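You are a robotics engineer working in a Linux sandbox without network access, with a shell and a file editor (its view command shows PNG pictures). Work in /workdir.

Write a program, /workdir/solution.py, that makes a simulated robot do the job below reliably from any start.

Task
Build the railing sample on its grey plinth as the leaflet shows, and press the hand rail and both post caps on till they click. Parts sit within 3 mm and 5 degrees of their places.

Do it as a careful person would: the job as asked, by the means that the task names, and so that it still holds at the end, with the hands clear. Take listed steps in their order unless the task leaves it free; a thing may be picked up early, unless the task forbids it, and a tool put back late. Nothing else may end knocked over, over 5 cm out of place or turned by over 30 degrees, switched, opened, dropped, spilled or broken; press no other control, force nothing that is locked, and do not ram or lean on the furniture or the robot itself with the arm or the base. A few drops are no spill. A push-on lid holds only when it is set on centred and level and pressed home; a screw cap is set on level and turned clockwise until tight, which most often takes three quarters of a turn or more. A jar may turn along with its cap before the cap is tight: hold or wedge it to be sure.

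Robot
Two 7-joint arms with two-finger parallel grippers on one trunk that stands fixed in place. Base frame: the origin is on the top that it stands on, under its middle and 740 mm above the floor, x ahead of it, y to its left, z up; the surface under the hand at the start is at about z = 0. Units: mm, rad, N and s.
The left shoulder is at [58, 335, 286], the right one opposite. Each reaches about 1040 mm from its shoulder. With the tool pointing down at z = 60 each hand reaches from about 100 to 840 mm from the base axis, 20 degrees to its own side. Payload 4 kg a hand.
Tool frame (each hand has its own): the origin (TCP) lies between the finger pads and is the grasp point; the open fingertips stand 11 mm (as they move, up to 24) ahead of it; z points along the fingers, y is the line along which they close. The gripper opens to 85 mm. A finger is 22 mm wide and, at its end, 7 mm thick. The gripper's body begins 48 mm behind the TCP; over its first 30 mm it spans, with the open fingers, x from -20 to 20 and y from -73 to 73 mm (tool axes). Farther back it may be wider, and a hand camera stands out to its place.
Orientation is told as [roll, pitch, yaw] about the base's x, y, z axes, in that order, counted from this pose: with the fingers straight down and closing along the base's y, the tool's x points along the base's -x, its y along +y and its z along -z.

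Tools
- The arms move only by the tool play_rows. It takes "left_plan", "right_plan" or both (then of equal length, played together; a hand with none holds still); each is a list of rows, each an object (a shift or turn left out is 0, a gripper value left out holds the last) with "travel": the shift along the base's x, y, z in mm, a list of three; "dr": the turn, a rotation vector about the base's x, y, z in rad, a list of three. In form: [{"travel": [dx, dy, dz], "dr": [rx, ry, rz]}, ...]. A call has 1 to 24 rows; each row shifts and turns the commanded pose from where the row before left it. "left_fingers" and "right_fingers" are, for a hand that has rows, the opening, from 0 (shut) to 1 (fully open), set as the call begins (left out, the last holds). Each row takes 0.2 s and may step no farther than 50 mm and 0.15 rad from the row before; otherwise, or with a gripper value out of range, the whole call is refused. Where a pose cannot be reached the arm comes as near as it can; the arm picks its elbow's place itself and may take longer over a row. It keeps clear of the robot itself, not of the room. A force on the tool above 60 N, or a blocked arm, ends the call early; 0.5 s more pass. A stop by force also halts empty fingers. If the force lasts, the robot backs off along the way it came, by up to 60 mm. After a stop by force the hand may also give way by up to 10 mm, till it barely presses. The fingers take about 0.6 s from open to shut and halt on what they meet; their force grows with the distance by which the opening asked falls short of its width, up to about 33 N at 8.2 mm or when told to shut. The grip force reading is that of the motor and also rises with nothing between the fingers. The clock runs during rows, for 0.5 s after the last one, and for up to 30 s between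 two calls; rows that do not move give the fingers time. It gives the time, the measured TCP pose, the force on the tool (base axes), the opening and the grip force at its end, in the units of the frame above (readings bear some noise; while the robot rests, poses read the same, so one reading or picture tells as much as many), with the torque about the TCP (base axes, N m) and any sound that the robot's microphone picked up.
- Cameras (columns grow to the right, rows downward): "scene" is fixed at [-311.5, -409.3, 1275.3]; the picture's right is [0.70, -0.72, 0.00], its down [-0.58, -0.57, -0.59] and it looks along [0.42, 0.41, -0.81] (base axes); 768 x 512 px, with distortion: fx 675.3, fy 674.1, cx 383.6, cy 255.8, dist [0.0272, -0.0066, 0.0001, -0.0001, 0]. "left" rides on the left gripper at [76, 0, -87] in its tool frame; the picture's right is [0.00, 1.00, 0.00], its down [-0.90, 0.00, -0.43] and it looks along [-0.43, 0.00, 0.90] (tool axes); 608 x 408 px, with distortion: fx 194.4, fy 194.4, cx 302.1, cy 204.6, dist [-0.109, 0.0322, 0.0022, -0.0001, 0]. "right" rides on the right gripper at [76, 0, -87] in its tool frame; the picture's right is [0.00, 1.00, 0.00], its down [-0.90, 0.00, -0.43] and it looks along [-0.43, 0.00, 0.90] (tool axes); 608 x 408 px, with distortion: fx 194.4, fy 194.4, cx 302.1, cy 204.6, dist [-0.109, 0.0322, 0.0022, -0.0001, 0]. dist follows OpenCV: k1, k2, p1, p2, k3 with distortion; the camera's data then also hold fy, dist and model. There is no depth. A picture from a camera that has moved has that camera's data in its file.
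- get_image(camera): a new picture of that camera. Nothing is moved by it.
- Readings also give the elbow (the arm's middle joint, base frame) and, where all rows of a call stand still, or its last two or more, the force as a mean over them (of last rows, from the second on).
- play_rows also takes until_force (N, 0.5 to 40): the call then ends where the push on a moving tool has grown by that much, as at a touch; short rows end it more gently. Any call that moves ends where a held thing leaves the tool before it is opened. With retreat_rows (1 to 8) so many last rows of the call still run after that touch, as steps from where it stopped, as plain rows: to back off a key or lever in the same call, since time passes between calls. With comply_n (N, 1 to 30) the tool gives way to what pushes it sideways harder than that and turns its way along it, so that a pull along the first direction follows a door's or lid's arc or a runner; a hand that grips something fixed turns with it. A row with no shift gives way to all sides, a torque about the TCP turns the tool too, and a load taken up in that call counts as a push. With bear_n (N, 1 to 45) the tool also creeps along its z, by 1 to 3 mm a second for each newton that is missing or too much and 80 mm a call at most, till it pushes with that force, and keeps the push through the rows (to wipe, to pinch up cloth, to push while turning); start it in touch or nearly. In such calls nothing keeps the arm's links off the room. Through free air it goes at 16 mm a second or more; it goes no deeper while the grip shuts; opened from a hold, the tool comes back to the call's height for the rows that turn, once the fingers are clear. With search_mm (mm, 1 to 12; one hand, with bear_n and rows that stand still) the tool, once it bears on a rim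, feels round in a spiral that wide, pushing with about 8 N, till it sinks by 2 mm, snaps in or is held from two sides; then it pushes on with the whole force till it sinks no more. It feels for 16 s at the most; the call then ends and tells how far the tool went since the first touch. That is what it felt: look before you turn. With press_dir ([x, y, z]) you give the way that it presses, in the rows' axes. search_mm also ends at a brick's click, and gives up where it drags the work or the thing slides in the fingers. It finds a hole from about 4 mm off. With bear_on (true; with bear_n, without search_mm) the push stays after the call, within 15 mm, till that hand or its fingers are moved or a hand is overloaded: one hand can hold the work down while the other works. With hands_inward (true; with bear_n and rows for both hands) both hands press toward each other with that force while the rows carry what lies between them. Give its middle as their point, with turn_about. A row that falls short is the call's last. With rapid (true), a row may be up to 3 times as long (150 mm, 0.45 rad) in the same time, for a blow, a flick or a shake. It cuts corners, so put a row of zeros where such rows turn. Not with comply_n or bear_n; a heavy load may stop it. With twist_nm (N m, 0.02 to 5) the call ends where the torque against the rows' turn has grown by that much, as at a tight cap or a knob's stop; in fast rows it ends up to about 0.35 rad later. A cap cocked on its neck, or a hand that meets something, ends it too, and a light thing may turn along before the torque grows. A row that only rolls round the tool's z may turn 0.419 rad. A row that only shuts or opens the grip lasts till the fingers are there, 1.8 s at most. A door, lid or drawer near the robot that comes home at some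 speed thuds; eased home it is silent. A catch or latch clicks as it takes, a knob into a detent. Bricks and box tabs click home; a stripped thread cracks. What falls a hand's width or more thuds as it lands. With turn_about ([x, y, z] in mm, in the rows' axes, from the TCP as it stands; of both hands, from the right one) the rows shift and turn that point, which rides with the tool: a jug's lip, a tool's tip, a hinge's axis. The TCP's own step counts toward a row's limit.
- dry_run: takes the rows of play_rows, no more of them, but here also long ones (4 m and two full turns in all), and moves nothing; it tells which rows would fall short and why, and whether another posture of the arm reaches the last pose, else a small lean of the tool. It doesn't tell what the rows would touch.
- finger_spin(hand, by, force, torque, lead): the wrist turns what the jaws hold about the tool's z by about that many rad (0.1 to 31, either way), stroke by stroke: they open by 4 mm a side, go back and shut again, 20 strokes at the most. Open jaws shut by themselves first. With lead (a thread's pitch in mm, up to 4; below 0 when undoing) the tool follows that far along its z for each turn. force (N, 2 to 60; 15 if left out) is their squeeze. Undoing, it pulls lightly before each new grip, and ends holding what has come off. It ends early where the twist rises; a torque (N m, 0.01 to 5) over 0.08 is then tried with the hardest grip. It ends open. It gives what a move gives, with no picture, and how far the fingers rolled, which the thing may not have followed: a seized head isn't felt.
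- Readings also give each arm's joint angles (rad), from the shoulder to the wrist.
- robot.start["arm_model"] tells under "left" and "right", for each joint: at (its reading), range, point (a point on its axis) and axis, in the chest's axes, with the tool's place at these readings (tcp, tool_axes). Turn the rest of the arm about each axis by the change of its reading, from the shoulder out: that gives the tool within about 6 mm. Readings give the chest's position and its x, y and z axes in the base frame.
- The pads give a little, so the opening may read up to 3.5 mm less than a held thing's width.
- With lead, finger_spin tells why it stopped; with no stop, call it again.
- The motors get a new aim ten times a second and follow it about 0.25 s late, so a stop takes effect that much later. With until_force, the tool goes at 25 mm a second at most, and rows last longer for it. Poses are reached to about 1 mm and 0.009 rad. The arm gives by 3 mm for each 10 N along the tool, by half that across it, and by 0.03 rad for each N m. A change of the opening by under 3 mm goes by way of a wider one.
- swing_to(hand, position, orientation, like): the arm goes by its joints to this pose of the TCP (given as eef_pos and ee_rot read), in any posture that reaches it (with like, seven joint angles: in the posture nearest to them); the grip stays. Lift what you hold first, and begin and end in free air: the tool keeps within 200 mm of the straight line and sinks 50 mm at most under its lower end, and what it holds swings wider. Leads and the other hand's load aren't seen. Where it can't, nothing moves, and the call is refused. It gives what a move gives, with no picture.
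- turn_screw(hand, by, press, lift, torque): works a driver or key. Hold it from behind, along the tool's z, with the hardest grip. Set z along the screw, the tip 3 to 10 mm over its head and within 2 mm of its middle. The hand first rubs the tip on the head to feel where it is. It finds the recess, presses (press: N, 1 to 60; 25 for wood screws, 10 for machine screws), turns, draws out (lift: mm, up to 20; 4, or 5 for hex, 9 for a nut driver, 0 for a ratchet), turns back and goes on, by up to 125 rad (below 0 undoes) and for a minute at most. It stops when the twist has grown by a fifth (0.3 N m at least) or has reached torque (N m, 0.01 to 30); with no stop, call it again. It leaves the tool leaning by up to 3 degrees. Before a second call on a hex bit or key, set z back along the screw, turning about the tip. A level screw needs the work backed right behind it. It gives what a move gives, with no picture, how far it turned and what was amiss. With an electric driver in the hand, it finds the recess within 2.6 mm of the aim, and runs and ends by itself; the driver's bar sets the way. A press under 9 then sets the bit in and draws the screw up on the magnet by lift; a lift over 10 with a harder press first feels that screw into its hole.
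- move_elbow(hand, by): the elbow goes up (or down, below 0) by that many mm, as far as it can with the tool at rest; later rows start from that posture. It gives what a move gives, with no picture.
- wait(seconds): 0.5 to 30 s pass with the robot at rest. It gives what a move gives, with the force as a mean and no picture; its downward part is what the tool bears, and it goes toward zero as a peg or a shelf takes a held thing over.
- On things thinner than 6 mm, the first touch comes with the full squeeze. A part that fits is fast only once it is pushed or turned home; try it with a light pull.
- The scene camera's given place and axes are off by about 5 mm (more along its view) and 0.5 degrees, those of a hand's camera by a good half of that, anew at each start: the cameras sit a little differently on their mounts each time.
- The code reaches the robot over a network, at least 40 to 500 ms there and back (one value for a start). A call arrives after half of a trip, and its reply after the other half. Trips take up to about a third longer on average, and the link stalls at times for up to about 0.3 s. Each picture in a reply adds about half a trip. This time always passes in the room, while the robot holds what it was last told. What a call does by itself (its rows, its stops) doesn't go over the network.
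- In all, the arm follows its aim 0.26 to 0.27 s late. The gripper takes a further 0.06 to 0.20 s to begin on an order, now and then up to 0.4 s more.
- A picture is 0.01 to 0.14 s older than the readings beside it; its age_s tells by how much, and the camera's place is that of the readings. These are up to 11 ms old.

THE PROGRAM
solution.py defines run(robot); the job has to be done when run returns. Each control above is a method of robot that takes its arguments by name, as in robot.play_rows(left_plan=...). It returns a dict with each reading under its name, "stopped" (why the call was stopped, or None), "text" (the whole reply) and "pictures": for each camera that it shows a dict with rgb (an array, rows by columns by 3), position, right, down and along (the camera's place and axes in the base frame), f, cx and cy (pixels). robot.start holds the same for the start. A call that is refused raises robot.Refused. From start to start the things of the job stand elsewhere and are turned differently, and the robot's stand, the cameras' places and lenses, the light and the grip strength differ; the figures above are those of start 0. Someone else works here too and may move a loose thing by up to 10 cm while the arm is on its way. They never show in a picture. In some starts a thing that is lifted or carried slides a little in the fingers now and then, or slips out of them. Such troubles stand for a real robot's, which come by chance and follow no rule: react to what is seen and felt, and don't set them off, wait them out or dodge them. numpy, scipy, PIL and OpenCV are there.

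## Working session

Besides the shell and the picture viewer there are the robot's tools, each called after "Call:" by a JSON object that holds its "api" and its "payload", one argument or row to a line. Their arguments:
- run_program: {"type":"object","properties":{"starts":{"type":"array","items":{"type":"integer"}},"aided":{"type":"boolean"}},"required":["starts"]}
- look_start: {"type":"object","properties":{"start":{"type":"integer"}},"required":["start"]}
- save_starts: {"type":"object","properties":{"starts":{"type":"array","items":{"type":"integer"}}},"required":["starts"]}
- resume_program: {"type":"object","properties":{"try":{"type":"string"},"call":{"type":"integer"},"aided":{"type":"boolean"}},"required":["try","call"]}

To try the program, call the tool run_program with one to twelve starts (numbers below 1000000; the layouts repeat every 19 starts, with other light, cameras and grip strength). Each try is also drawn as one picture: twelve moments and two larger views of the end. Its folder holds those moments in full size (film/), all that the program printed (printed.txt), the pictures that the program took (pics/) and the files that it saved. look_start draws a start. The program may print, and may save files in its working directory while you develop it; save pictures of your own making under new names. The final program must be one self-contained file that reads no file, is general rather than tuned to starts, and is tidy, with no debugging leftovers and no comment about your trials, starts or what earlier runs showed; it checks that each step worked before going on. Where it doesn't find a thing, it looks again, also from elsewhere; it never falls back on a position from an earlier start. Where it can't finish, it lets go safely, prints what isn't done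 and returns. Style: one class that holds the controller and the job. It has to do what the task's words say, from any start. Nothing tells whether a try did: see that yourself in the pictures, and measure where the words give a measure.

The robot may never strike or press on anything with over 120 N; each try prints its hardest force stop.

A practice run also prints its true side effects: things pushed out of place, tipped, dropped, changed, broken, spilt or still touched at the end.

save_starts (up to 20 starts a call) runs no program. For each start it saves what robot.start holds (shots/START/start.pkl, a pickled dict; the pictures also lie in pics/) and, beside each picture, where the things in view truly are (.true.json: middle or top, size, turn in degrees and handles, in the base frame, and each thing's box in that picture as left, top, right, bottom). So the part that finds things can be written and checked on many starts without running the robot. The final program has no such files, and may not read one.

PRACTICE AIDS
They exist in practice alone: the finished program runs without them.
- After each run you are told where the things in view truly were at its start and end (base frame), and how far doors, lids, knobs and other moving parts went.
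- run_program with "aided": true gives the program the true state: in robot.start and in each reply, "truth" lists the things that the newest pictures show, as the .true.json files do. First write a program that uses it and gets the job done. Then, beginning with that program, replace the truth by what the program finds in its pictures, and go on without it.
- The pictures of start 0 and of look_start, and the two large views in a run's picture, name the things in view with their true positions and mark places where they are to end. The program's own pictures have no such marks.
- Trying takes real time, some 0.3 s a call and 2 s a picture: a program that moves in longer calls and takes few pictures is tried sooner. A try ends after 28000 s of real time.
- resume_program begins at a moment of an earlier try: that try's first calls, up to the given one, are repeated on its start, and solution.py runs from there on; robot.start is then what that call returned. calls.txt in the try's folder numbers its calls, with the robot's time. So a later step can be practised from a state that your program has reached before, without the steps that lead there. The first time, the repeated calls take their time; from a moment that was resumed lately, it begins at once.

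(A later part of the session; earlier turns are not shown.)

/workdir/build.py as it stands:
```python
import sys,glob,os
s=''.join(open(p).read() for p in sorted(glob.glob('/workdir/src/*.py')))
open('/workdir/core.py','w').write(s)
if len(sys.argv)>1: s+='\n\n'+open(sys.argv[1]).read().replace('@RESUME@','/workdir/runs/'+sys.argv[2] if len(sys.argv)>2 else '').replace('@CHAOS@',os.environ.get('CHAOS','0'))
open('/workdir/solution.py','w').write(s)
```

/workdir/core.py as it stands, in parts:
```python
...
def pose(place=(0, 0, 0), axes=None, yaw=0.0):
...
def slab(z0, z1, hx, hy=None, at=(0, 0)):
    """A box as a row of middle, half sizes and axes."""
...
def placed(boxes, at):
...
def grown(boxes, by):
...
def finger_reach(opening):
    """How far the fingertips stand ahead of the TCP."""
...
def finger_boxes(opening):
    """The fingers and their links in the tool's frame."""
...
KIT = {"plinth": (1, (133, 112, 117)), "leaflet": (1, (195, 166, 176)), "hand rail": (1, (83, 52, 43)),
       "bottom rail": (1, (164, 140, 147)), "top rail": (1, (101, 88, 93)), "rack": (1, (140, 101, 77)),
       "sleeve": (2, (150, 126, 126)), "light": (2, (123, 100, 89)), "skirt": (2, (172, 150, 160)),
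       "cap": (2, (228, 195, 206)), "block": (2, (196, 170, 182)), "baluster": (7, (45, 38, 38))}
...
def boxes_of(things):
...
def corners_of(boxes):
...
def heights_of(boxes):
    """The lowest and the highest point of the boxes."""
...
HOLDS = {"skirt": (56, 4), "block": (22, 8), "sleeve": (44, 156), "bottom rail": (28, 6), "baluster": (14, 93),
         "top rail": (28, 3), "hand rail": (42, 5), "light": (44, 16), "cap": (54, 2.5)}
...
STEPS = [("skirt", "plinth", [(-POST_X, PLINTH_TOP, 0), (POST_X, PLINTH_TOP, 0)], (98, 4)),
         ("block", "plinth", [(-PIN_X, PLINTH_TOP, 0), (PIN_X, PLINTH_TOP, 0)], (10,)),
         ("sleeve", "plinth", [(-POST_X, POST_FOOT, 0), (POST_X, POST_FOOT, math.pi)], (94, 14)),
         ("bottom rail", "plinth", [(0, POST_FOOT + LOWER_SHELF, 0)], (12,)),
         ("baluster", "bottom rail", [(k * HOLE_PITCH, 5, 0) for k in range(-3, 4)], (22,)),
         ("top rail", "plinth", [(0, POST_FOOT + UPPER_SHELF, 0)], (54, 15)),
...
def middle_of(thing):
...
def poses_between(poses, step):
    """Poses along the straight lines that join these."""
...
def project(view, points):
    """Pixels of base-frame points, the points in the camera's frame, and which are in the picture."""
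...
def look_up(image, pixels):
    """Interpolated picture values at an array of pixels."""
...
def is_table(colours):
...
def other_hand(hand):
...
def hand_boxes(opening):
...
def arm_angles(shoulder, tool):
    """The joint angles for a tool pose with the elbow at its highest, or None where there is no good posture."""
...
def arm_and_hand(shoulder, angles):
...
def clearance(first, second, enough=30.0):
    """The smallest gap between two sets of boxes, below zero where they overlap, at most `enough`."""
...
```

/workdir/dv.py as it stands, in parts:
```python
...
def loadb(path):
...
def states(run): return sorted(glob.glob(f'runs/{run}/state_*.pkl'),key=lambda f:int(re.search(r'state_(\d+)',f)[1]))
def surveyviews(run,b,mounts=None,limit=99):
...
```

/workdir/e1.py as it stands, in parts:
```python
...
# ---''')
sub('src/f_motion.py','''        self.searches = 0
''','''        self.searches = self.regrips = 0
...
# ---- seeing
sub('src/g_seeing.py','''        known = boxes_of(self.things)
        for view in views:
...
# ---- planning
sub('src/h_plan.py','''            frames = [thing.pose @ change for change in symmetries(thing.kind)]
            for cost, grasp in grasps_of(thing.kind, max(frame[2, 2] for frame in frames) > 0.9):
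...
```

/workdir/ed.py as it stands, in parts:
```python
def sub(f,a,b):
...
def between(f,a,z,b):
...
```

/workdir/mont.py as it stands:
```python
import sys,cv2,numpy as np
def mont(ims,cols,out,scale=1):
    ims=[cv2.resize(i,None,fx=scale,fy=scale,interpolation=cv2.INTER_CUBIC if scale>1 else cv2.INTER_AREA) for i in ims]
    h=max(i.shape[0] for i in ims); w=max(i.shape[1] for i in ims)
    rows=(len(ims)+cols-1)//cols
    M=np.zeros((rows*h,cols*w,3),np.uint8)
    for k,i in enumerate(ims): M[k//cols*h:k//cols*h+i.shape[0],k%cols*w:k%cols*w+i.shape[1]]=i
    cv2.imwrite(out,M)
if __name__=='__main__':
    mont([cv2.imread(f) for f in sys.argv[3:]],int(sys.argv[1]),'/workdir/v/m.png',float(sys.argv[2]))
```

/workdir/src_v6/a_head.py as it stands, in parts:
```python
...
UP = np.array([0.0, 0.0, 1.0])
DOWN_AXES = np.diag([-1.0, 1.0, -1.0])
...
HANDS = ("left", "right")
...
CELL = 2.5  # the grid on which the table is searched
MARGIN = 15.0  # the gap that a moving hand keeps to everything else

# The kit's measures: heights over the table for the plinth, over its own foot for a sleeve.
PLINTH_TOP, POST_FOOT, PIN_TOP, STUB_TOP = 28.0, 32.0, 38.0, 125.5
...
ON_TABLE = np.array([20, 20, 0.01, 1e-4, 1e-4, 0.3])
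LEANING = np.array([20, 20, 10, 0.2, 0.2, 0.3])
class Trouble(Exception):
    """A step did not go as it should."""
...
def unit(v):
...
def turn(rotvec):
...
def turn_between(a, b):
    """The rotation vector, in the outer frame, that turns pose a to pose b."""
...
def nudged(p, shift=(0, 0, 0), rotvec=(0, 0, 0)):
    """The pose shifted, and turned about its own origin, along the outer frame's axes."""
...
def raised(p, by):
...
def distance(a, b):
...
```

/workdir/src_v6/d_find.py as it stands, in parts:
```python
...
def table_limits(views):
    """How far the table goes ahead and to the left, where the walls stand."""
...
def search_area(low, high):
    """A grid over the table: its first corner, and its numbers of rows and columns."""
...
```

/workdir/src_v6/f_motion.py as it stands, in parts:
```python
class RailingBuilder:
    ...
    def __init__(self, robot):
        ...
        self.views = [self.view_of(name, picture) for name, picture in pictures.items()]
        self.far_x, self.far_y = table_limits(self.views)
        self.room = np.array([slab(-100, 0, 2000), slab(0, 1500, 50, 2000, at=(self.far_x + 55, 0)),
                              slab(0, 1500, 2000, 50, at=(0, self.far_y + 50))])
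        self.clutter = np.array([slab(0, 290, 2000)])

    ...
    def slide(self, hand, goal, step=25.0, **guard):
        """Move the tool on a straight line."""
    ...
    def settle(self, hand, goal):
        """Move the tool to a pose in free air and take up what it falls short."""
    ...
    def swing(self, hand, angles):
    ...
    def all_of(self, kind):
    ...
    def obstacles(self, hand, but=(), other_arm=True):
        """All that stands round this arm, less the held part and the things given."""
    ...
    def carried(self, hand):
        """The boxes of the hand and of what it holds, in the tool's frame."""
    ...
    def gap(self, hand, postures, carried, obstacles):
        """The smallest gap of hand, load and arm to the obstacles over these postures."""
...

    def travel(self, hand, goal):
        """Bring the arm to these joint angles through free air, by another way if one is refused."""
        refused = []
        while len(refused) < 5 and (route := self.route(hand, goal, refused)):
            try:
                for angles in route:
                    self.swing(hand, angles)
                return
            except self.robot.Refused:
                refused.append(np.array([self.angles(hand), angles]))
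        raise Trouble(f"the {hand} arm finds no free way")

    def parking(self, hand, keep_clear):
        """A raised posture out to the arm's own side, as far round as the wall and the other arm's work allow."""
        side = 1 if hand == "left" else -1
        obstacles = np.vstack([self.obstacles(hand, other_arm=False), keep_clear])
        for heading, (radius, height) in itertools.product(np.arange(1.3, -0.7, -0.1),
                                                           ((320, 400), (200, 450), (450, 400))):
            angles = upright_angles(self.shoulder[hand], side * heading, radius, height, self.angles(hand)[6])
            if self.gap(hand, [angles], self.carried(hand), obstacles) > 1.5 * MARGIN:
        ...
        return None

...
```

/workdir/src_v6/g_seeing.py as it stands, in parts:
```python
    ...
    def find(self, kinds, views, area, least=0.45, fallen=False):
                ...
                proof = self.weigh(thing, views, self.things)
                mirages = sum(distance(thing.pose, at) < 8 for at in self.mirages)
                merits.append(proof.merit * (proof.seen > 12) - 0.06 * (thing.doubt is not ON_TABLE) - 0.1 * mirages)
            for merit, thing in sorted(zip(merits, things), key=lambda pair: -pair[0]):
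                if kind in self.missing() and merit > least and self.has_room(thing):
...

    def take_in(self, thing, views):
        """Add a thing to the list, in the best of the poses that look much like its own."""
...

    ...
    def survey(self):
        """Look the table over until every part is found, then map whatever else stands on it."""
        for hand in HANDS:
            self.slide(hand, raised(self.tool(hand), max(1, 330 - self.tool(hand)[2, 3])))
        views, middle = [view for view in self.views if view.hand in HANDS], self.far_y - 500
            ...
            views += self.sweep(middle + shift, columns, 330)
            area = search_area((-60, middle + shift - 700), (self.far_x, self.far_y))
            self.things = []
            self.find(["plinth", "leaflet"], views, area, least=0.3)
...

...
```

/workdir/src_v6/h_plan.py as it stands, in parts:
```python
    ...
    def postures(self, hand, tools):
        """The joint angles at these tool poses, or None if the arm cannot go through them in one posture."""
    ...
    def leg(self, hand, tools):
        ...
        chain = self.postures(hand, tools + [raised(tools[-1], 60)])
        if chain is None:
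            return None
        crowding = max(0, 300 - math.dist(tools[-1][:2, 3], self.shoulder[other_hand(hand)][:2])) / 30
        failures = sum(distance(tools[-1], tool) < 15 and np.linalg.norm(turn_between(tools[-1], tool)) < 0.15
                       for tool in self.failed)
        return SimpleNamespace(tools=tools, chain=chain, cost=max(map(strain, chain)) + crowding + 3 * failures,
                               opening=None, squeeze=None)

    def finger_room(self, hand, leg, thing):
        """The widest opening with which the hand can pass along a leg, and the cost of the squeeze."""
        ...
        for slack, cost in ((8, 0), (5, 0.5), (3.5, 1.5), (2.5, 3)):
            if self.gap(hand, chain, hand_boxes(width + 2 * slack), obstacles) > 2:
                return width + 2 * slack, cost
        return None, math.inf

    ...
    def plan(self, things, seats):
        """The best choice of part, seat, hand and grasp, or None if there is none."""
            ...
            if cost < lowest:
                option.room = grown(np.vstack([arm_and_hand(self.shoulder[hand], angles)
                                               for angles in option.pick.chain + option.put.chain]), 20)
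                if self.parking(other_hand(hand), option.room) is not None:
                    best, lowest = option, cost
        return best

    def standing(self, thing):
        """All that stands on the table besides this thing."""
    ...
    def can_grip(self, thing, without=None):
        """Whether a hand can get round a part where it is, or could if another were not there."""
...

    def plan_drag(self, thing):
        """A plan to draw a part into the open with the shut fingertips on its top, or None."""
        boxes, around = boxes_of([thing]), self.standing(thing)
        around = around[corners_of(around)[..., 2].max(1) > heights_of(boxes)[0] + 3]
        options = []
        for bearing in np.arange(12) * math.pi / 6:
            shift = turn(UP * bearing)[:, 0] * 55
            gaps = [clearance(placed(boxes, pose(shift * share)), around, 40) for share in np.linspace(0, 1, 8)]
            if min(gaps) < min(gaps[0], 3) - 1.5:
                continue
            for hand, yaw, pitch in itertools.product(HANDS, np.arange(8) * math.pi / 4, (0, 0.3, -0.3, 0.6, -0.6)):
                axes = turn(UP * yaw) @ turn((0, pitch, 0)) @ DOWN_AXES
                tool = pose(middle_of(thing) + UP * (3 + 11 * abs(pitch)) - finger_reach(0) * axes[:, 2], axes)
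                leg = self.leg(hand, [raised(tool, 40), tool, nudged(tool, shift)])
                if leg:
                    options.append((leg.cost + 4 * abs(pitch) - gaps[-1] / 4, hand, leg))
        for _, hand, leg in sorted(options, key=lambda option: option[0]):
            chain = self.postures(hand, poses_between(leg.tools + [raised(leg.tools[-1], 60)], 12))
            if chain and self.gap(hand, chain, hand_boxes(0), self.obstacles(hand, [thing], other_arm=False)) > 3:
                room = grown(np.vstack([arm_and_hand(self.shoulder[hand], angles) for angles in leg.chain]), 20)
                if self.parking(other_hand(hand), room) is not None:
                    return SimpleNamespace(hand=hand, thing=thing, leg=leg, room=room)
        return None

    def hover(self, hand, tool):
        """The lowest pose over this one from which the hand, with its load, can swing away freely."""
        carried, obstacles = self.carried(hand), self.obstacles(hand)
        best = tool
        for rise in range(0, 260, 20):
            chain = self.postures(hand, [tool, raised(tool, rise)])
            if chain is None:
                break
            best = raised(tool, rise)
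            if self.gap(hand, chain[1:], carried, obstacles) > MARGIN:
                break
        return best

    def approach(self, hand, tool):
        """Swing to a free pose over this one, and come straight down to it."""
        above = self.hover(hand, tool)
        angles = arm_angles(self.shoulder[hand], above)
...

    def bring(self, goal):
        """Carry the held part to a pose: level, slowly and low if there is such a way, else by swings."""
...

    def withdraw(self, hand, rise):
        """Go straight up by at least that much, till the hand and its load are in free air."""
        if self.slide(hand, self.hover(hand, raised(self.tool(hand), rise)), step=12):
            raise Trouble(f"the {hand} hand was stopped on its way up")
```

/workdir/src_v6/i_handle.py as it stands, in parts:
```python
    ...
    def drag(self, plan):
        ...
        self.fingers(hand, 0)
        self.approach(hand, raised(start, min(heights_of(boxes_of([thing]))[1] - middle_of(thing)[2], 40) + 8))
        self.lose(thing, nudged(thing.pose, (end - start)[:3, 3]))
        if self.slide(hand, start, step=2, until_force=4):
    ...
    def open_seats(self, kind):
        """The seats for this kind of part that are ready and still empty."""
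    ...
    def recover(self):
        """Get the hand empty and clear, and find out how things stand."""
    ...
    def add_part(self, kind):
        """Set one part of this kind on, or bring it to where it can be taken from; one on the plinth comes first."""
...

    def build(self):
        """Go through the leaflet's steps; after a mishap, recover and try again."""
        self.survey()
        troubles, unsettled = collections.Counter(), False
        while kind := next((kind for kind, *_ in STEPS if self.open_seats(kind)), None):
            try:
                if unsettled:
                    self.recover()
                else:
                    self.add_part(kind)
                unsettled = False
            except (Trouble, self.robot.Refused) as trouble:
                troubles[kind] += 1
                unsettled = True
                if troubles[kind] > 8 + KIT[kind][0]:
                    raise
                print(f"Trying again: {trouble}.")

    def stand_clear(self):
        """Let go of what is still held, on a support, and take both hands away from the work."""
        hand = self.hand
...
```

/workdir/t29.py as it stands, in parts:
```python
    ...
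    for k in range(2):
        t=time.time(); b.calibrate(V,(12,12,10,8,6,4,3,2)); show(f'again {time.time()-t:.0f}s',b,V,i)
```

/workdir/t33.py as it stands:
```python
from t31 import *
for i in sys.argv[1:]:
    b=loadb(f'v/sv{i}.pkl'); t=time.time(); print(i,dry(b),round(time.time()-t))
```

```bash
cd /workdir && cat src/d_find.py
```

```text
# ---------------------------------------------------------------------------- finding things on the table

def camera_pose(picture):
    left, _, right = np.linalg.svd(np.c_[picture["right"], picture["down"], picture["along"]])
    return pose(picture["position"], left @ right)


def table_colour(rgb):
    """The table is the greenest thing in any picture of the work."""
    colours = cv2.blur(rgb, (5, 5))[::3, ::3].reshape(-1, 3).astype(float)
    greenness = colours[:, 1] / (colours[:, 0] + 0.3 * colours[:, 2] + 20)
    return np.median(colours[greenness > np.percentile(greenness, 85)], axis=0)


def is_table(colours):
    red, green, blue = np.moveaxis(colours, -1, 0) + 1
    return (green > 38) & (green < 170) & (red / green < 1.2 - green / 1000) & (np.abs(blue / green - 0.96) < 0.17)


def table_limits(views):
    """How far the table goes ahead and to the left, where the walls stand."""
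    grid = np.mgrid[0:1500:5, -600:1500:5, 0:1].reshape(3, -1).T.astype(float)
    green = []
    for view in views:
        pixels, local, inside = project(view, grid)
        patches = ndimage.label(ndimage.binary_opening(is_table(cv2.blur(view.image, (3, 3))), np.ones((5, 5))))[0]
        mask = ((np.bincount(patches.ravel()) > 600)[patches] & (patches > 0)).astype(np.float32)
        sharp = np.linalg.norm(local, axis=1) < 4 * view.focal[0]
        green.append(grid[inside & sharp & (look_up(mask, pixels) > 0.5)])
    return np.percentile(np.vstack(green)[:, :2], 99.8, axis=0)


def unblocked(view, solid, flat=()):
    """The pixels that show neither the robot, nor one of the solid things, nor an edge of one of the flat ones."""
    height, width = view.image.shape[:2]
    pixels = np.mgrid[2.5:height:6, 2.5:width:6][::-1].transpose(1, 2, 0)
    matrix = np.array([[view.focal[0], 0, view.centre[0]], [0, view.focal[1], view.centre[1]], [0, 0, 1]])
    rays = cv2.undistortPoints(pixels.reshape(-1, 1, 2), matrix, view.dist)[:, 0]
    far = apply(view.camera, np.c_[rays, np.ones(len(rays))] * 3000)
    boxes = np.vstack([view.own_boxes, grown(boxes_of(solid), 4)])
    blocked = np.concatenate([hidden(view.camera[:3, 3], part, boxes) for part in np.array_split(far, 8)])
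    mask = cv2.resize(1 - blocked.reshape(pixels.shape[:2]).astype(np.float32), (width, height)) > 0.9
    mask, boxes = cv2.erode(mask.astype(np.float32), np.ones((5, 5))), boxes_of(flat)
    for thing in flat:
        for pixel in visible_edges(view, thing, boxes).pixels:
            cv2.circle(mask, np.round(pixel).astype(int).tolist(), 3, 0, -1)
    return mask


def search_area(low, high):
    """A grid over the table: its first corner, and its numbers of rows and columns."""
    return (*low, *(4 * np.ceil((np.subtract(high, low)) / (4 * CELL)).astype(int)))


def uncovered(area, boxes):
    """The grid's cells that lie under none of the boxes."""
    mask = np.ones(area[2:], np.uint8)
    for corners in corners_of(boxes)[..., :2]:
        cv2.fillConvexPoly(mask, cv2.convexHull(np.round((corners - area[:2]) / CELL).astype(np.int32)[:, ::-1]), 0)
    return mask > 0


def plan_view(view, area, z):
    """The picture as it lies on the level plane at height z, and how sharply it shows each cell."""
    x0, y0, rows, columns = area
    coarse = (np.mgrid[0:rows // 4, 0:columns // 4].transpose(1, 2, 0) * 4 + 1.5) * CELL + (x0, y0)
    points = np.dstack([coarse, np.full(coarse.shape[:2], z)])
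    pixels, local, inside = project(view, points)
    distance = np.linalg.norm(local, axis=-1)
    sharpness = (view.focal[0] / distance) ** 2 * np.maximum(view.camera[2, 3] - z, 0) / distance
    weight = inside * np.minimum(sharpness, 1) ** 2
    grid = cv2.resize(pixels.astype(np.float32), (columns, rows))
    weight = cv2.resize(cv2.erode(weight.astype(np.float32), np.ones((2, 2))), (columns, rows))
    image, shown = (cv2.remap(picture, grid, None, cv2.INTER_LINEAR) for picture in (view.image, view.open))
    return image, weight * shown


def plan_maps(views, area, z):
    """What the views agree on at height z: edges (cosine and sine of twice their bearing), bare table, black."""
    total, weights = np.zeros((4, *area[2:]), np.float32), 1e-4
    for view in views:
        image, weight = plan_view(view, area, z)
        gx, gy = (cv2.Sobel(image, cv2.CV_32F, dx, 1 - dx, scale=1 / (8 * CELL)) for dx in (0, 1))
        xx, yy, xy = (cv2.transform(product, np.ones((1, 3))) for product in (gx * gx, gy * gy, gx * gy))
        scale = 1 / (cv2.dilate(xx + yy, np.ones((3, 3))) + 15)
        total += np.array([(xx - yy) * scale, 2 * xy * scale, is_table(image), image[..., 1] < 50]) * weight
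        weights = weights + weight
    return np.array([cv2.GaussianBlur(part / weights, (0, 0), 0.7) for part in total])


def evenly(points, count):
    return points[np.unique(np.linspace(0, len(points) - 1, count).astype(int))]


def template(shape, rest):
    """Points on the edges that show from above with their bearings, points in the body, and points round it."""
    points, tangents, boxes = apply(rest, shape.points), shape.tangents @ rest[:3, :3].T, placed(shape.boxes, rest)
    facing = (shape.normals @ rest[:3, :3].T)[..., 2]
    keep = np.where(shape.smooth, facing[:, 0] * facing[:, 1] < 0, facing.max(1) > 0.3) & (np.abs(tangents[:, 2]) < 0.9)
    keep &= ~hidden(UP * 5000, points, boxes)
    edges = np.c_[points, np.arctan2(tangents[:, 1], tangents[:, 0]) + math.pi / 2][keep]
    low = points[points[:, 2] < points[:, 2].min() + 25, :2]
    half, middle = np.ptp(low, axis=0) / 2 + 7, (low.max(0) + low.min(0)) / 2
    steps = np.linspace(-0.8, 0.8, 5)
    ring = np.array([point for s in steps for e in (-1, 1) for point in ((s, e), (e, s))]) * half + middle
    return evenly(edges, 60), evenly(apply(rest, shape.inner), 21), np.c_[ring, np.zeros(len(ring))]


def likely_places(kind, rest, maps_at, area, free, yaws, count):
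    """The places on the table, with a yaw in the given range, that match the plan maps best, as (score, place)."""
    edges, body, ring = template(SHAPES[kind], rest)
    points = np.vstack([edges[:, :3], body, ring])
    levels = np.where(points[:, 2] < 45, np.round(points[:, 2] / 4.5) * 4.5, np.round(points[:, 2] / 9) * 9)
    radius = np.linalg.norm(points[:, :2], axis=1).max()
    pad = int(radius / CELL) + 2
    maps = {z: np.pad(maps_at(z), ((0, 0), (pad, pad), (pad, pad))) for z in set(levels)}
    x0, y0, rows, columns = area
    factors = np.zeros((len(points), 4))
    factors[len(edges):-len(ring), 2:] = np.array([-1, kind == "baluster"]) / len(body)
    factors[-len(ring):, 2] = 0.4 / len(ring)
    best, best_yaw = np.zeros((2, rows, columns), np.float32)
    for yaw in np.linspace(*yaws, int((yaws[1] - yaws[0]) * radius / 5) + 2, endpoint=False):
        bearings = 2 * (edges[:, 3] + yaw)
        factors[:len(edges), :2] = np.c_[np.cos(bearings), np.sin(bearings)] / len(edges)
        cells = np.round((points @ turn(UP * yaw).T)[:, :2] / CELL).astype(int) + pad
        score = np.zeros((rows, columns), np.float32)
        for n, channel in zip(*np.nonzero(factors)):
            i, j = cells[n]
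            cv2.scaleAdd(maps[levels[n]][channel, i:i + rows, j:j + columns], factors[n, channel], score, score)
        best_yaw[score > best] = yaw
        np.maximum(best, score, best)
    best *= free
    peaks = np.argwhere((best == ndimage.maximum_filter(best, 9)) & (best > 0.1))
    peaks = sorted(peaks, key=lambda cell: -best[tuple(cell)])[:count]
    return [(best[i, j], pose((x0 + i * CELL, y0 + j * CELL, 0), yaw=best_yaw[i, j])) for i, j in peaks]


def evidence(thing, views, others):
    """How well the pictures bear a pose out.

    Gives how much of the part could be seen, the share of its edges that are there (support),
    that less the share through which the table shows (presence), and that less a wrong colour (merit).
    """
    boxes = boxes_of([thing, *others])
    inner = apply(thing.pose, thing.shape.inner)
    found, seen, colours, trust = 0.0, 1e-6, [np.zeros((1, 3))], [np.full(1, 1e-9)]
    for view in views:
        edges = visible_edges(view, thing, boxes)
        if len(edges.points) < 4:
            continue
        offset, strength = match_edges(view, edges, 3)
        weight = edges.weight * np.where(edges.outline, 1, 0.5) * (view.focal[0] / edges.range).clip(0, 1)
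        found += weight @ (np.exp(-(offset / 1.3) ** 2) * np.clip(strength / 6 - 0.3, 0, 1))
        seen += weight.sum()
        pixels, local, shown = project(view, inner)
        if shown.any():
            around = np.vstack([boxes[len(thing.shape.boxes):], view.own_boxes])
            shown[shown] = ~hidden(view.camera[:3, 3], inner[shown], around)
            colours.append(look_up(view.image, pixels[shown]))
            trust.append((view.focal[0] / local[shown, 2]).clip(0, 1) ** 2)
    colours, trust = np.vstack(colours), np.concatenate(trust)
    colour = np.average(colours, axis=0, weights=trust) + 1
    red, green, blue = np.log(colour / KIT[thing.kind][1])
    tint = math.hypot((red - green) / 0.07, (blue - green) / 0.09)
    off_colour = math.hypot(green / 0.35, 0 if thing.kind == "baluster" else tint)  # glossy black takes any tint
    presence = found / seen - 0.5 * np.average(is_table(colours), weights=trust)
    return SimpleNamespace(seen=seen, support=found / seen, presence=presence,
                           merit=presence - 0.15 * max(off_colour - 1.5, 0))


def lookalikes(thing, count):
    """Poses that a picture could take for that of a long thing: the same, shifted along its length."""
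    extent = np.ptp(thing.shape.points, axis=0)
    along = np.eye(3)[extent.argmax()] * HOLE_PITCH / 4
    return [thing.pose @ pose(k * along) for k in range(-count, count + 1) if k and extent.max() > 200]


def turned_to_brackets(sleeve, views, others):
    """That quarter turn of a standing sleeve's pose at which the views show its brackets."""
    brackets = changed(sleeve_shape(tube=False), boxes=sleeve.shape.boxes)
    return max((sleeve.pose @ pose(yaw=quarter * math.pi / 2) for quarter in range(4)),
               key=lambda at: evidence(changed(sleeve, shape=brackets, pose=at), views, others).presence)


def landmarks(view, thing, others):
    """Where the view shows a held part's edges, weighted by how well each would show a downward slide."""
    edges = visible_edges(view, thing, boxes_of([thing, *others]))
    if len(edges.points) < 4:
        return None
    offset, strength = match_edges(view, edges, 3)
    weight = edges.weight * np.abs(edges.gradient[:, 2]) * np.clip(strength / 6 - 0.3, 0, 1) / (1 + edges.outline)
    return changed(edges, pixels=edges.pixels + edges.normals * offset[:, None], weight=weight)


def still_there(view, marks):
    """The share of the landmarks that a later view of the same camera shows on the same pixels."""
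    offset, strength = match_edges(view, marks, 2.5)
    there = np.exp(-(offset / 1.2) ** 2) * np.clip(strength / 3 - 0.3, 0, 1)
    return marks.weight @ there / (marks.weight.sum() + 0.1)


def clutter_boxes(views, area, free):
    """Boxes over all that stands on the free cells, as high as no view shows bare table through it."""
    top, standing = np.zeros(area[2:]), free
    for z, above in ((3, 30), (30, 60), (60, 110), (110, 180), (180, 290)):
        plans = [plan_view(view, area, z) for view in views]
        if z == 3:
            standing = standing & np.any([weight > 0.002 for _, weight in plans], axis=0)
        bare = np.any([ndimage.binary_erosion(is_table(image)) & (weight > 0) for image, weight in plans], axis=0)
        standing = ndimage.binary_opening(standing & ~bare, np.ones((5, 5)))
        top[standing] = above
    boxes = []
    for i, j in itertools.product(range(0, area[2], 24), range(0, area[3], 24)):
        cells = np.argwhere(top[i:i + 24, j:j + 24]) + (i, j)
        if len(cells):
            half, middle = (np.ptp(cells, axis=0) + 1) * CELL / 2, (cells.max(0) + cells.min(0)) * CELL / 2 + area[:2]
            boxes.append(slab(0, top[i:i + 24, j:j + 24].max(), *half, at=middle))
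    return np.reshape(boxes, (-1, 15))
```

View /workdir/shots/11/pics/000_scene.png

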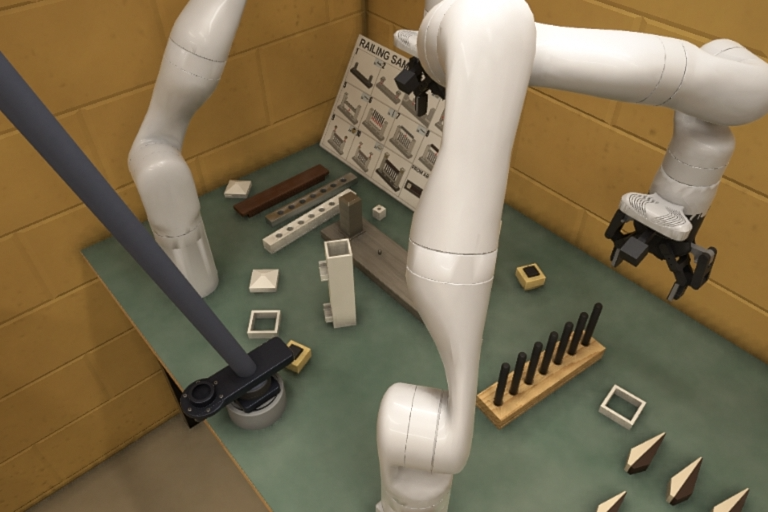

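```bash
cd /workdir && cat > t43.py <<'E'
from dv import *
for run in sys.argv[1:]:
    b=loadb(states(run)[0]); V=surveyviews(run,b,b.mounts,14)
    V=[v for v in V if v.hand=='left']
    # table edge
    ys=np.arange(b.far_y-60,b.far_y+60,1.0); xs=np.arange(20,400,4.0)
    G=np.stack(np.meshgrid(xs,ys,[0.0],indexing='ij'),-1).reshape(-1,3)
    ed=[]
    for v in V:
        px,loc,ins=project(v,G); c=look_up(v.image,px); m=(is_table(c)&ins).reshape(len(xs),len(ys)); ok=ins.reshape(len(xs),len(ys)).all(1)&m[:,:25].all(1)
        if ok.sum()>10 and np.linalg.norm(loc,axis=1).mean()<650: ed.append(round(float(np.median([ys[np.nonzero(r)[0].max()] for r in m[ok]])),1))
    out=[]
    for y in np.arange(b.far_y-20,b.far_y+120,4.0):
        xs=np.arange(0,500,2.0); zs=np.arange(20,260,2.0)
        G=np.stack(np.meshgrid(xs,[y],zs,indexing='ij'),-1).reshape(-1,3)
        I=[];W=[]
        for v in V:
            px,loc,ins=project(v,G); g=look_up(v.image,px)[:,0].reshape(len(xs),len(zs)).astype(np.float32); g=g-cv2.GaussianBlur(g,(0,0),5)
            I.append(g.clip(-8,8)); W.append(cv2.erode((ins&(np.linalg.norm(loc,axis=1)<600)).reshape(len(xs),len(zs)).astype(np.uint8),np.ones((15,15))))
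        I=np.array(I);W=np.array(W); s=(I*W).sum(0)**2-((I*W)**2).sum(0); n=W.sum(0)*(W.sum(0)-1)
        out.append((s.sum()/n.sum(),y))
    print(run,'plinth',b.things[0].pose[:2,3],'far',b.far_x,b.far_y,'edge',ed,'wall',[(round(s,2),y) for s,y in sorted(out)[::-1][:4]])
E
python t43.py 024_start68 024_start67 024_start69 024_start71 024_start57 024_start59 024_start63
```

```text
024_start68 plinth [386.9   70.15] far 740.0 570.0 edge [586.0, 588.0] wall [(np.float64(3.93), np.float64(602.0)), (np.float64(3.72), np.float64(586.0)), (np.float64(3.47), np.float64(582.0)), (np.float64(2.88), np.float64(590.0))]
024_start67 plinth [386.84 169.72] far 740.0 675.0 edge [685.0, 688.0] wall [(np.float64(6.6), np.float64(683.0)), (np.float64(5.4), np.float64(687.0)), (np.float64(4.54), np.float64(699.0)), (np.float64(4.4), np.float64(703.0))]
024_start69 plinth [337.14 319.9 ] far 695.0 865.0 edge [838.0, 837.0, 839.0] wall [(np.float64(3.86), np.float64(853.0)), (np.float64(3.72), np.float64(849.0)), (np.float64(2.09), np.float64(845.0)), (np.float64(0.42), np.float64(873.0))]
024_start71 plinth [336.81 119.93] far 695.0 635.0 edge [637.0, 636.0, 639.0] wall [(np.float64(5.96), np.float64(635.0)), (np.float64(5.11), np.float64(639.0)), (np.float64(3.78), np.float64(651.0)), (np.float64(3.68), np.float64(643.0))]
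024_start57 plinth [336.58 219.6 ] far 695.0 740.0 edge [737.0, 735.0, 737.0] wall [(np.float64(4.92), np.float64(736.0)), (np.float64(4.11), np.float64(752.0)), (np.float64(3.65), np.float64(748.0)), (np.float64(3.57), np.float64(740.0))]
024_start59 plinth [386.54  70.3 ] far 740.0 590.0 edge [589.0, 587.0, 589.0, 587.0] wall [(np.float64(3.76), np.float64(586.0)), (np.float64(3.1), np.float64(602.0)), (np.float64(3.09), np.float64(590.0)), (np.float64(2.62), np.float64(598.0))]
024_start63 plinth [386.6  470.02] far 740.0 985.0 edge [986.0, 986.0, 988.0] wall [(np.float64(7.04), np.float64(985.0)), (np.float64(5.95), np.float64(1001.0)), (np.float64(5.56), np.float64(989.0)), (np.float64(4.3), np.float64(997.0))]
```

```bash
cd /workdir && cat > t44.py <<'E'
from dv import *
def lim(views,pc,rng):
    grid = np.mgrid[0:1500:4, -600:1500:4, 0:1].reshape(3, -1).T.astype(float)
    green = []
    for view in views:
        pixels, local, inside = project(view, grid)
        patches = ndimage.label(ndimage.binary_opening(is_table(cv2.blur(view.image, (3, 3))), np.ones((5, 5))))[0]
        mask = ((np.bincount(patches.ravel()) > 600)[patches] & (patches > 0)).astype(np.float32)
        sharp = np.linalg.norm(local, axis=1) < rng * view.focal[0]
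        green.append(grid[inside & sharp & (look_up(mask, pixels) > 0.5)])
    return [np.percentile(np.vstack(green)[:, :2], p, axis=0) for p in pc]
for run in sorted(os.path.basename(r) for r in glob.glob('runs/02[34]_*')):
    if not states(run) or run=='024_start75': continue
    b=loadb(states(run)[0]); V=surveyviews(run,b,None,14)
    p=b.things[0].pose[:2,3]
    print(run,p.round(),(np.array([b.far_x,b.far_y])-p).round(),*[(x-p).round() for x in lim(V,(99.8,99.9,99.95),4)])
E
python t44.py
```

```text
024_start57 [337. 220.] [358. 520.] [355. 512.] [355. 516.] [359. 516.]
024_start59 [387.  70.] [353. 520.] [357. 518.] [361. 522.] [365. 526.]
024_start63 [387. 470.] [353. 515.] [353. 514.] [357. 514.] [357. 518.]
024_start64 [386. -30.] [354. 510.] [350. 510.] [354. 514.] [358. 514.]
024_start65 [387. 170.] [348. 510.] [353. 514.] [357. 518.] [361. 518.]
024_start67 [387. 170.] [353. 505.] [357. 510.] [357. 514.] [361. 518.]
024_start68 [387.  70.] [353. 500.] [353. 510.] [353. 514.] [357. 518.]
024_start69 [337. 320.] [358. 545.] [359. 516.] [363. 520.] [367. 524.]
024_start71 [337. 120.] [358. 515.] [359. 516.] [359. 516.] [359. 516.]
024_start73 [337. -80.] [358. 515.] [355. 516.] [355. 520.] [355. 520.]
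```

```bash
cd /workdir && grep -E "PICK|TROUBLE|DRAG|LOOK|FOUND|REFUSED|END|SETDOWN|SITS|SURVEY" runs/024_start73/log.txt | head -24; grep -B12 -A6 "TROUBLE #332" runs/024_start67/log.txt
```

```text
SURVEY [('plinth', [337.3, -80.2], 90.0), ('leaflet', [572.6, 209.4], 0.1), ('hand rail', [343.6, 352.6], 5.8), ('bottom rail', [330.6, 173.1], 171.8), ('top rail', [339.0, 241.6], 2.4), ('rack', [326.1, -491.9], 10.2), ('light', [218.2, -278.6], 80.1), ('light', [105.3, -463.6], 86.8), ('skirt', [129.7, 227.8], 83.6), ('skirt', [566.6, -203.6], 58.3), ('cap', [217.9, 37.5], 14.0), ('cap', [1.5, 201.1], 37.8), ('block', [153.0, -161.2], 12.2), ('block', [112.6, 30.4], 71.6), ('sleeve', [420.0, -387.1], 133.5), ('sleeve', [447.0, -206.1], 14.7)] 13 cpu 84.610602728
PICK #25 skirt left (129.7 227.8 0.0) pitch -0.5 open 72 72 to (337.2 69.8 28.0) cost 5.9 cpu 86
TROUBLE #30 the skirt is not where it was at (127.1 205.2 51.1)
LOOK #31 [[130.0, 228.0]]
FOUND [('skirt', '(88.0 284.9 9.0)', '(-0.0 -0.0 1.0)')]
PICK #37 skirt right (566.6 -203.6 0.0) pitch 0.0 open 72 72 to (570.0 -200.0 0.0) cost 1.0 cpu 101
SETDOWN #47 skirt (570.0 -200.0 0.0) (0.0 0.0 1.0)
PICK #53 skirt right (569.7 -200.6 0.0) pitch 0.5 open 72 72 to (336.8 69.9 28.0) cost 4.1 cpu 103
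SITS #81 skirt (-0.3 -0.1 2.5)(-0.4 -0.3 0.8) True
TROUBLE #81 no grasp suits the skirt
LOOK #82 [[88.0, 285.0]]
FOUND [('skirt', '(87.8 285.1 9.0)', '(-0.0 -0.0 1.0)')]
TROUBLE #91 no grasp suits the skirt
LOOK #92 [[88.0, 285.0]]
FOUND [('skirt', '(88.1 285.0 9.0)', '(-0.0 -0.0 1.0)')]
TROUBLE #99 no grasp suits the skirt
LOOK #100 [[88.0, 285.0]]
FOUND [('skirt', '(87.6 287.0 15.7)', '(0.1 -0.3 0.9)')]
TROUBLE #114 no grasp suits the skirt
LOOK #115 [[87.0, 290.0]]
FOUND [('skirt', '(88.0 285.0 9.0)', '(0.0 -0.0 1.0)')]
TROUBLE #139 no grasp suits the skirt
LOOK #140 [[88.0, 285.0]]
TROUBLE #164 in recovery not to be found: skirt
  #322 682s sw r  > (600.0 -313.5 280.3) F(0.3 0.6 0.2) w 29.4 
  #323 685s sw r  > (535.4 75.7 86.5) F(0.6 0.0 -0.4) w 29.4 
  #324 fit baluster (-0.5 -0.6 -2.7)(0.0 0.0 -0.0) sup 0.86 gaps 0.04 seen 52
  #325 686s  r uf=6 d=(-2.7 -0.4 -6.0) > (531.1 74.8 80.9) F(-0.4 0.5 0.3) w 29.4 
  #326 688s  r uf=6 d=(1.3 0.6 -0.1) > (532.8 74.6 80.5) F(-0.3 -0.4 0.8) w 29.4 
  #327 689s  r uf=6 d=(-0.4 0.8 0.3) > (533.0 76.4 81.6) F(-0.1 -0.7 -0.6) w 29.4 
  #328 692s  r uf=5 d=(-0.6 -1.0 -50.8) > (532.1 76.8 31.3) F(-0.4 0.0 0.4) w 29.4 
  #329 693s  r fingers=0 > (532.3 76.8 31.6) F(1.1 0.3 0.4) w 14.0 
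  #330 fit baluster (-0.1 0.1 0.4)(-0.2 -0.0 0.0) sup 0.66 gaps 0.00 seen 45
  #331 695s  r uf=15 d=(0.0 0.0 14.0) > (533.4 76.2 45.0) F(0.1 -0.4 -1.0) w 14.0 
SWINGCARRY baluster
  #332 697s  r d=(1.0 0.8 15.2) > (534.5 76.2 58.3) F(-0.5 0.3 -0.8) w 14.0 
TROUBLE #332 the right arm finds no free way at (534.5 76.2 58.3)
SETDOWN #332 baluster (465.5 55.5 6.8) (-0.0 1.0 -0.0)
SWINGCARRY baluster
  #333 728s  r d=(1.1 0.0 13.3) > (536.0 76.5 73.6) F(0.8 0.2 -0.2) w 14.0 
  #334 730s sw r  > (538.4 129.1 62.8) F(0.3 -0.1 -0.2) w 14.0 
HOLD #335 baluster still 0.86 False (0.0 0.0 0.0)(-0.0 0.0 0.0)
  #336 735s  r uf=5 d=(0.0 0.0 -56.0) > (538.4 128.6 27.6) F(0.3 0.2 0.8) w 14.0 TOUCH
```

```bash
cd /workdir && cat > p1.py <<'E'
from ed import *
sub('src/f_motion.py','''        self.far_x, self.far_y = table_limits(self.views)
        self.room = np.array([slab(-100, 0, 2000), slab(0, 1500, 50, 2000, at=(self.far_x + 55, 0)),
                              slab(0, 1500, 2000, 50, at=(0, self.far_y + 50))])
''','''        self.far_x, self.far_y, self.room = measure_room(self.views)
''')
sub('src/d_find.py','''def table_limits(views):
    """How far the table goes ahead and to the left, where the walls stand."""
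    grid = np.mgrid[0:1500:5, -600:1500:5, 0:1]''','''def measure_room(views):
    """How far the table goes ahead and to the left, and the boxes of the table and of the walls that stand there."""
    grid = np.mgrid[0:1500:4, -600:1500:4, 0:1]''')
sub('src/d_find.py','''    return np.percentile(np.vstack(green)[:, :2], 99.8, axis=0)
''','''    far_x, far_y = np.percentile(np.vstack(green)[:, :2], 99.9, axis=0)
    return far_x, far_y, np.array([slab(-100, 0, 2000), slab(0, 1500, 50, 2000, at=(far_x + 50, 0)),
                                   slab(0, 1500, 2000, 50, at=(0, far_y + 50))])
''')
sub('src/g_seeing.py','''max(1, 330 - self.tool(hand)[2, 3])))''','''max(1, 360 - self.tool(hand)[2, 3])))''')
sub('src/g_seeing.py','''            area = search_area((-60, middle + shift - 700), (self.far_x, self.far_y))
''','''            self.far_x, self.far_y, self.room = measure_room(views)
            area = search_area((-60, middle + shift - 700), (self.far_x, self.far_y))
''')
between('src/f_motion.py','    def travel(','    def parking(','''    def travel(self, hand, goal):
        """Bring the arm to these joint angles through free air: by another way or from higher up, if need be."""
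        refused = []
        for _ in range(6):
            route = self.route(hand, goal, refused)
            try:
                for angles in route:
                    self.swing(hand, angles)
            except self.robot.Refused:
                refused.append(np.array([self.angles(hand), angles]))
                continue
            if route:
                return
            if self.tool(hand)[2, 3] > CEILING - 10:
                break
            self.withdraw(hand, 60)
        raise Trouble(f"the {hand} arm finds no free way")

''')
sub('src/a_head.py','''MARGIN = 15.0  # the gap that a moving hand keeps to everything else
''','''MARGIN = 15.0  # the gap that a moving hand keeps to everything else
CEILING = 400.0  # the height at which a hand is clear of all that is on the table
''')
between('src/h_plan.py','    def plan_drag(','    def bring(','''    def plan_drag(self, thing):
        """A plan to draw a part to where it can be gripped, or at least into the open; or None."""
        boxes, around, here, ways = boxes_of([thing]), self.standing(thing), thing.pose, []
        around = around[corners_of(around)[..., 2].max(1) > heights_of(boxes)[0] + 3]
        for bearing, length in itertools.product(np.arange(12) * math.pi / 6, (50, 100)):
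            shift = turn(UP * bearing)[:, 0] * length
            gaps = [clearance(placed(boxes, pose(shift * share)), around, 60) for share in np.linspace(0, 1, 12)]
            if min(gaps) > min(gaps[0], 3) - 1.5 and here[0, 3] + shift[0] > min(here[0, 3] - 1, 40):
                thing.pose = nudged(here, shift)
                ways.append((100 * (not self.can_grip(thing)) + length / 2 - gaps[-1], shift))
        thing.pose = here
        for _, shift in sorted(ways, key=lambda way: way[0]):
            for _, hand, leg in sorted(self.drags(thing, shift), key=lambda option: option[0]):
                chain = self.postures(hand, poses_between(leg.tools + [raised(leg.tools[-1], 60)], 12))
                if chain and self.gap(hand, chain, hand_boxes(0), self.obstacles(hand, [thing], other_arm=False)) > 2:
                    room = self.room_for(hand, leg.chain)
                    if room is not None:
                        return SimpleNamespace(hand=hand, thing=thing, leg=leg, room=room)
        return None

    def drags(self, thing, shift):
        """The ways to shift a part with the shut fingertips in it, or on it behind its middle, as (cost, hand, leg)."""
        leads = (0, 16) if thing.kind == "skirt" else (-HOLDS[thing.kind][0] / 4,)
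        low = np.r_[middle_of(thing)[:2], max(5, heights_of(boxes_of([thing]))[1] - 14)]
        for hand, yaw, pitch, lead in itertools.product(HANDS, np.arange(8) * math.pi / 4,
                                                        (0, 0.3, -0.3, 0.6, -0.6, 0.8, -0.8), leads):
            axes = turn(UP * yaw) @ turn((0, pitch, 0)) @ DOWN_AXES
            tool = pose(low + lead * unit(shift) - axes @ (-11 * np.sign(axes[2, 0]), 0, finger_reach(0)), axes)
            if leg := self.leg(hand, [raised(tool, 40), tool, nudged(tool, shift)]):
                yield leg.cost + 4 * abs(pitch) + lead / 8, hand, leg

    def hover(self, hand, tool, carried, obstacles):
        """The nearest pose over this one, or else aslant from it, from which hand and load can swing away; or None."""
        slants = [unit(turn(UP * k * math.pi / 4) @ (1, 0, rise)) for rise in (1.5, 0.4) for k in range(8)]
        for way in [UP] + slants:
            gaps = []
            for length in range(0, 260, 20):
                above = nudged(tool, way * length)
                chain = self.postures(hand, [tool, above])
                gaps.append(self.gap(hand, chain[1:], carried, obstacles) if chain else -math.inf)
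                if gaps[-1] > MARGIN:
                    return above
                if not chain or gaps[-1] < min(2, gaps[0] - 3):
                    break
        return None

    def free_over(self, hand, tool):
        """The pose from which the hand, as it is now, comes down to this one; the same, if there is none better."""
        above = self.hover(hand, tool, self.carried(hand), self.obstacles(hand))
        return tool if above is None else above

    def approach(self, hand, tool):
        """Swing to a free pose over this one, and come down to it on a straight line."""
        above = self.free_over(hand, tool)
        angles = arm_angles(self.shoulder[hand], above)
        if angles is None:
            raise Trouble("the place is out of reach")
        self.travel(hand, angles)
        if above[2, 3] > tool[2, 3]:
            self.settle(hand, tool)

''')
between('src/h_plan.py','    def withdraw(',None,'''    def withdraw(self, hand, rise):
        """Go straight up by that much, and on till the hand and its load are in free air."""
        up = raised(self.tool(hand), np.clip(CEILING - self.tool(hand)[2, 3], 1, rise))
        free = self.free_over(hand, up)
        for goal in [up, free] if math.dist(up[:2, 3], free[:2, 3]) > 1 else [free]:
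            if self.slide(hand, goal, step=12):
                raise Trouble(f"the {hand} hand was stopped on its way up")
''')
sub('src/h_plan.py','''            if self.gap(hand, chain, hand_boxes(width + 2 * slack), obstacles) > 2:
                return width + 2 * slack, cost
''','''            boxes = hand_boxes(width + 2 * slack)
            if self.gap(hand, chain, boxes, obstacles) > 2:
                return width + 2 * slack, cost + 6 * (self.hover(hand, path[-1], boxes, obstacles) is None)
''')
sub('src/h_plan.py','''                option.room = grown(np.vstack([arm_and_hand(self.shoulder[hand], angles)
                                               for angles in option.pick.chain + option.put.chain]), 20)
                if self.parking(other_hand(hand), option.room) is not None:
                    best, lowest = option, cost
        return best
''','''                option.room = self.room_for(hand, option.pick.chain + option.put.chain)
                if option.room is not None:
                    best, lowest = option, cost
        return best

    def room_for(self, hand, chain):
        """The room that an arm needs for these postures, or None if the other arm cannot keep out of it."""
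        room = grown(np.vstack([arm_and_hand(self.shoulder[hand], angles) for angles in chain]), 20)
        return None if self.parking(other_hand(hand), room) is None else room
''')
sub('src/h_plan.py','''        if chain is None:
            return None
        crowding = max(0, 300 - math.dist(tools[-1][:2, 3], self.shoulder[other_hand(hand)][:2])) / 30
        failures = sum(distance(tools[-1], tool) < 15 and np.linalg.norm(turn_between(tools[-1], tool)) < 0.15
                       for tool in self.failed)
''','''        failures = sum(distance(tools[-1], tool) < 15 and np.linalg.norm(turn_between(tools[-1], tool)) < 0.15
                       for tool in self.failed)
        if chain is None:
            return None
        crowding = max(0, 300 - math.dist(tools[-1][:2, 3], self.shoulder[other_hand(hand)][:2])) / 30
''') if 0 else None
sub('src/i_handle.py','''        self.approach(hand, raised(start, min(heights_of(boxes_of([thing]))[1] - middle_of(thing)[2], 40) + 8))
''','''        self.approach(hand, raised(start, 24))
''')
between('src/i_handle.py','    def build(','    def stand_clear(','''    def build(self):
        """Look the table over and go through the leaflet's steps; after a mishap, recover and try again."""
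        troubles, kind, unsettled = collections.Counter(), "plinth", False
        while kind:
            try:
                if kind == "plinth":
                    self.survey()
                elif unsettled:
                    self.recover()
                else:
                    self.add_part(kind)
                kind, unsettled = next((part for part, *_ in STEPS if self.open_seats(part)), None), False
            except (Trouble, self.robot.Refused) as trouble:
                troubles[kind] += 1
                unsettled = True
                if troubles[kind] > (2 if kind == "plinth" else 12 + 2 * KIT[kind][0]):
                    raise
                print(f"Trying again: {trouble}.")

''')
sub('src/g_seeing.py','''                mirages = sum(distance(thing.pose, at) < 8 for at in self.mirages)
                merits.append(proof.merit * (proof.seen > 12) - 0.06 * (thing.doubt is not ON_TABLE) - 0.1 * mirages)
''','''                merits.append(proof.merit * (proof.seen > 12) - self.misgivings(thing))
''')
sub('src/g_seeing.py','''    def take_in(''','''    def misgivings(self, thing):
        """What speaks against a guess: that it leans, the more if on nothing, or that it proved wrong before."""
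        unpropped = thing.doubt is LEANING and clearance(boxes_of([thing]), self.standing(thing)) > 8
        mirages = sum(distance(thing.pose, at) < 8 for at in self.mirages)
        return 0.06 * (thing.doubt is not ON_TABLE) + 0.12 * unpropped + 0.1 * mirages

    def take_in(''')
E
python p1.py && python build.py && cat > t45.py <<'E'
from t42 import *
def fixroom(b,run):
    V=surveyviews(run,b,None,14); b.far_x,b.far_y,b.room=measure_room(V)
def trial(run,st,kind,near):
    b=loadb(f'runs/{run}/state_{st}.pkl'); fixroom(b,run); b.failed=[]
    T=[min((t for t in b.all_of(kind) if not t.built),key=lambda t:math.dist(t.pose[:2,3],near))]
    t=time.time(); p=b.plan(T,b.open_seats(kind)); print(run,kind,T[0].pose[:2,3],'plan',p and (p.hand,round(p.cost,1),p.pick.squeeze,p.pick.tools[-1][:3,2]),f'{time.time()-t:.0f}s')
    if p:
        hand,thing,tool=p.hand,p.thing,p.pick.tools[-1]; b.opening[hand]=p.pick.opening
        put(b,other_hand(hand),b.parking(other_hand(hand),p.room))
        tips = heights_of(placed(finger_boxes(p.pick.opening), tool))[0]
        clear = min(heights_of(boxes_of([thing]))[1] - tips, 45) + 8
        above=b.free_over(hand,raised(tool,clear+6)); t=time.time(); print('   hover',(above-tool)[:3,3],'route',len(b.route(hand,arm_angles(b.shoulder[hand],above))),f'{time.time()-t:.0f}s')
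    t=time.time(); p=b.plan_drag(T[0]); print('   drag',p and (p.hand,[x[:3,3] for x in p.leg.tools[1:]],p.leg.tools[0][:3,2]),f'{time.time()-t:.0f}s')
    if p:
        hand=p.hand; b.opening[hand]=0; put(b,other_hand(hand),b.parking(other_hand(hand),p.room)); tool=raised(p.leg.tools[1],24)
        above=b.free_over(hand,tool); t=time.time(); print('   hover',(above-tool)[:3,3],'route',len(b.route(hand,arm_angles(b.shoulder[hand],above))),f'{time.time()-t:.0f}s')
trial('024_start69',491,'light',(171,314))
trial('024_start71',69,'skirt',(146,303))
trial('024_start73',53,'skirt',(88,285))
trial('024_start68',462,'cap',(290,543))
trial('024_start67',518,'hand rail',(290,543))
trial('024_start67',731,'cap',(56,440))
E
python t45.py
```

```text
024_start69 light [171.37 313.81] plan ('left', np.float64(6.9), 0, array([ 0.08,  0.71, -0.7 ])) 0s
   hover [22.19  0.   69.95] route 2 2s
   drag ('left', [array([165.87, 294.56,  51.78]), array([190.87, 337.86,  51.78])], array([ 0.  ,  0.72, -0.7 ])) 3s
   hover [ 0.  0. 20.] route 2 2s
024_start71 skirt [146.09 303.51] plan ('left', np.float64(6.9), 0, array([-0.15,  0.54, -0.83])) 0s
   hover [11.09  0.   40.86] route 1 0s
   drag ('left', [array([149.35, 300.25,  31.21]), array([192.65, 275.25,  31.21])], array([-0.4 ,  0.4 , -0.83])) 2s
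   hover [0. 0. 0.] route 2 1s
024_start73 skirt [ 88.02 284.92] plan None 0s
   drag ('left', [array([ 96.02, 261.34,  29.78]), array([121.02, 218.04,  29.78])], array([ 0.  ,  0.72, -0.7 ])) 5s
   hover [22.19  0.   33.28] route 1 0s
024_start68 cap [289.52 543.29] plan None 0s
   drag ('left', [array([296.4 , 549.92,  36.28]), array([296.4 , 499.92,  36.28])], array([-0.51,  0.51, -0.7 ])) 4s
   hover [-15.69 -15.69  33.28] route 2 1s
024_start67 hand rail [261.48 622.58] plan None 0s
   drag ('left', [array([250.02, 630.2 ,  33.61]), array([293.32, 605.2 ,  33.61])], array([-0.21,  0.21, -0.96])) 3s
   hover [-15.69 -15.69  33.28] route 2 2s
024_start67 cap [ 56.18 440.3 ] plan None 0s
   drag ('left', [array([ 46.17, 431.87,  37.71]), array([ 71.17, 475.17,  37.71])], array([ 0.4 , -0.4 , -0.83])) 2s
   hover [ 0.  0. 20.] route 2 7s
```

```bash
cd /workdir && python t33.py $(ls v/sv*.pkl | sed 's/v\/sv//;s/.pkl//' | head -4) 2>&1 | tail; python build.py x_dev.py && rm -rf src_v7 && cp -r src src_v7
```

```text
0 ['sleeve STOP[ 150. -200.]:3', 'light STOP[150. 220.]:9'] 21
1 [] 13
10 [] 13
12 [] 11
```

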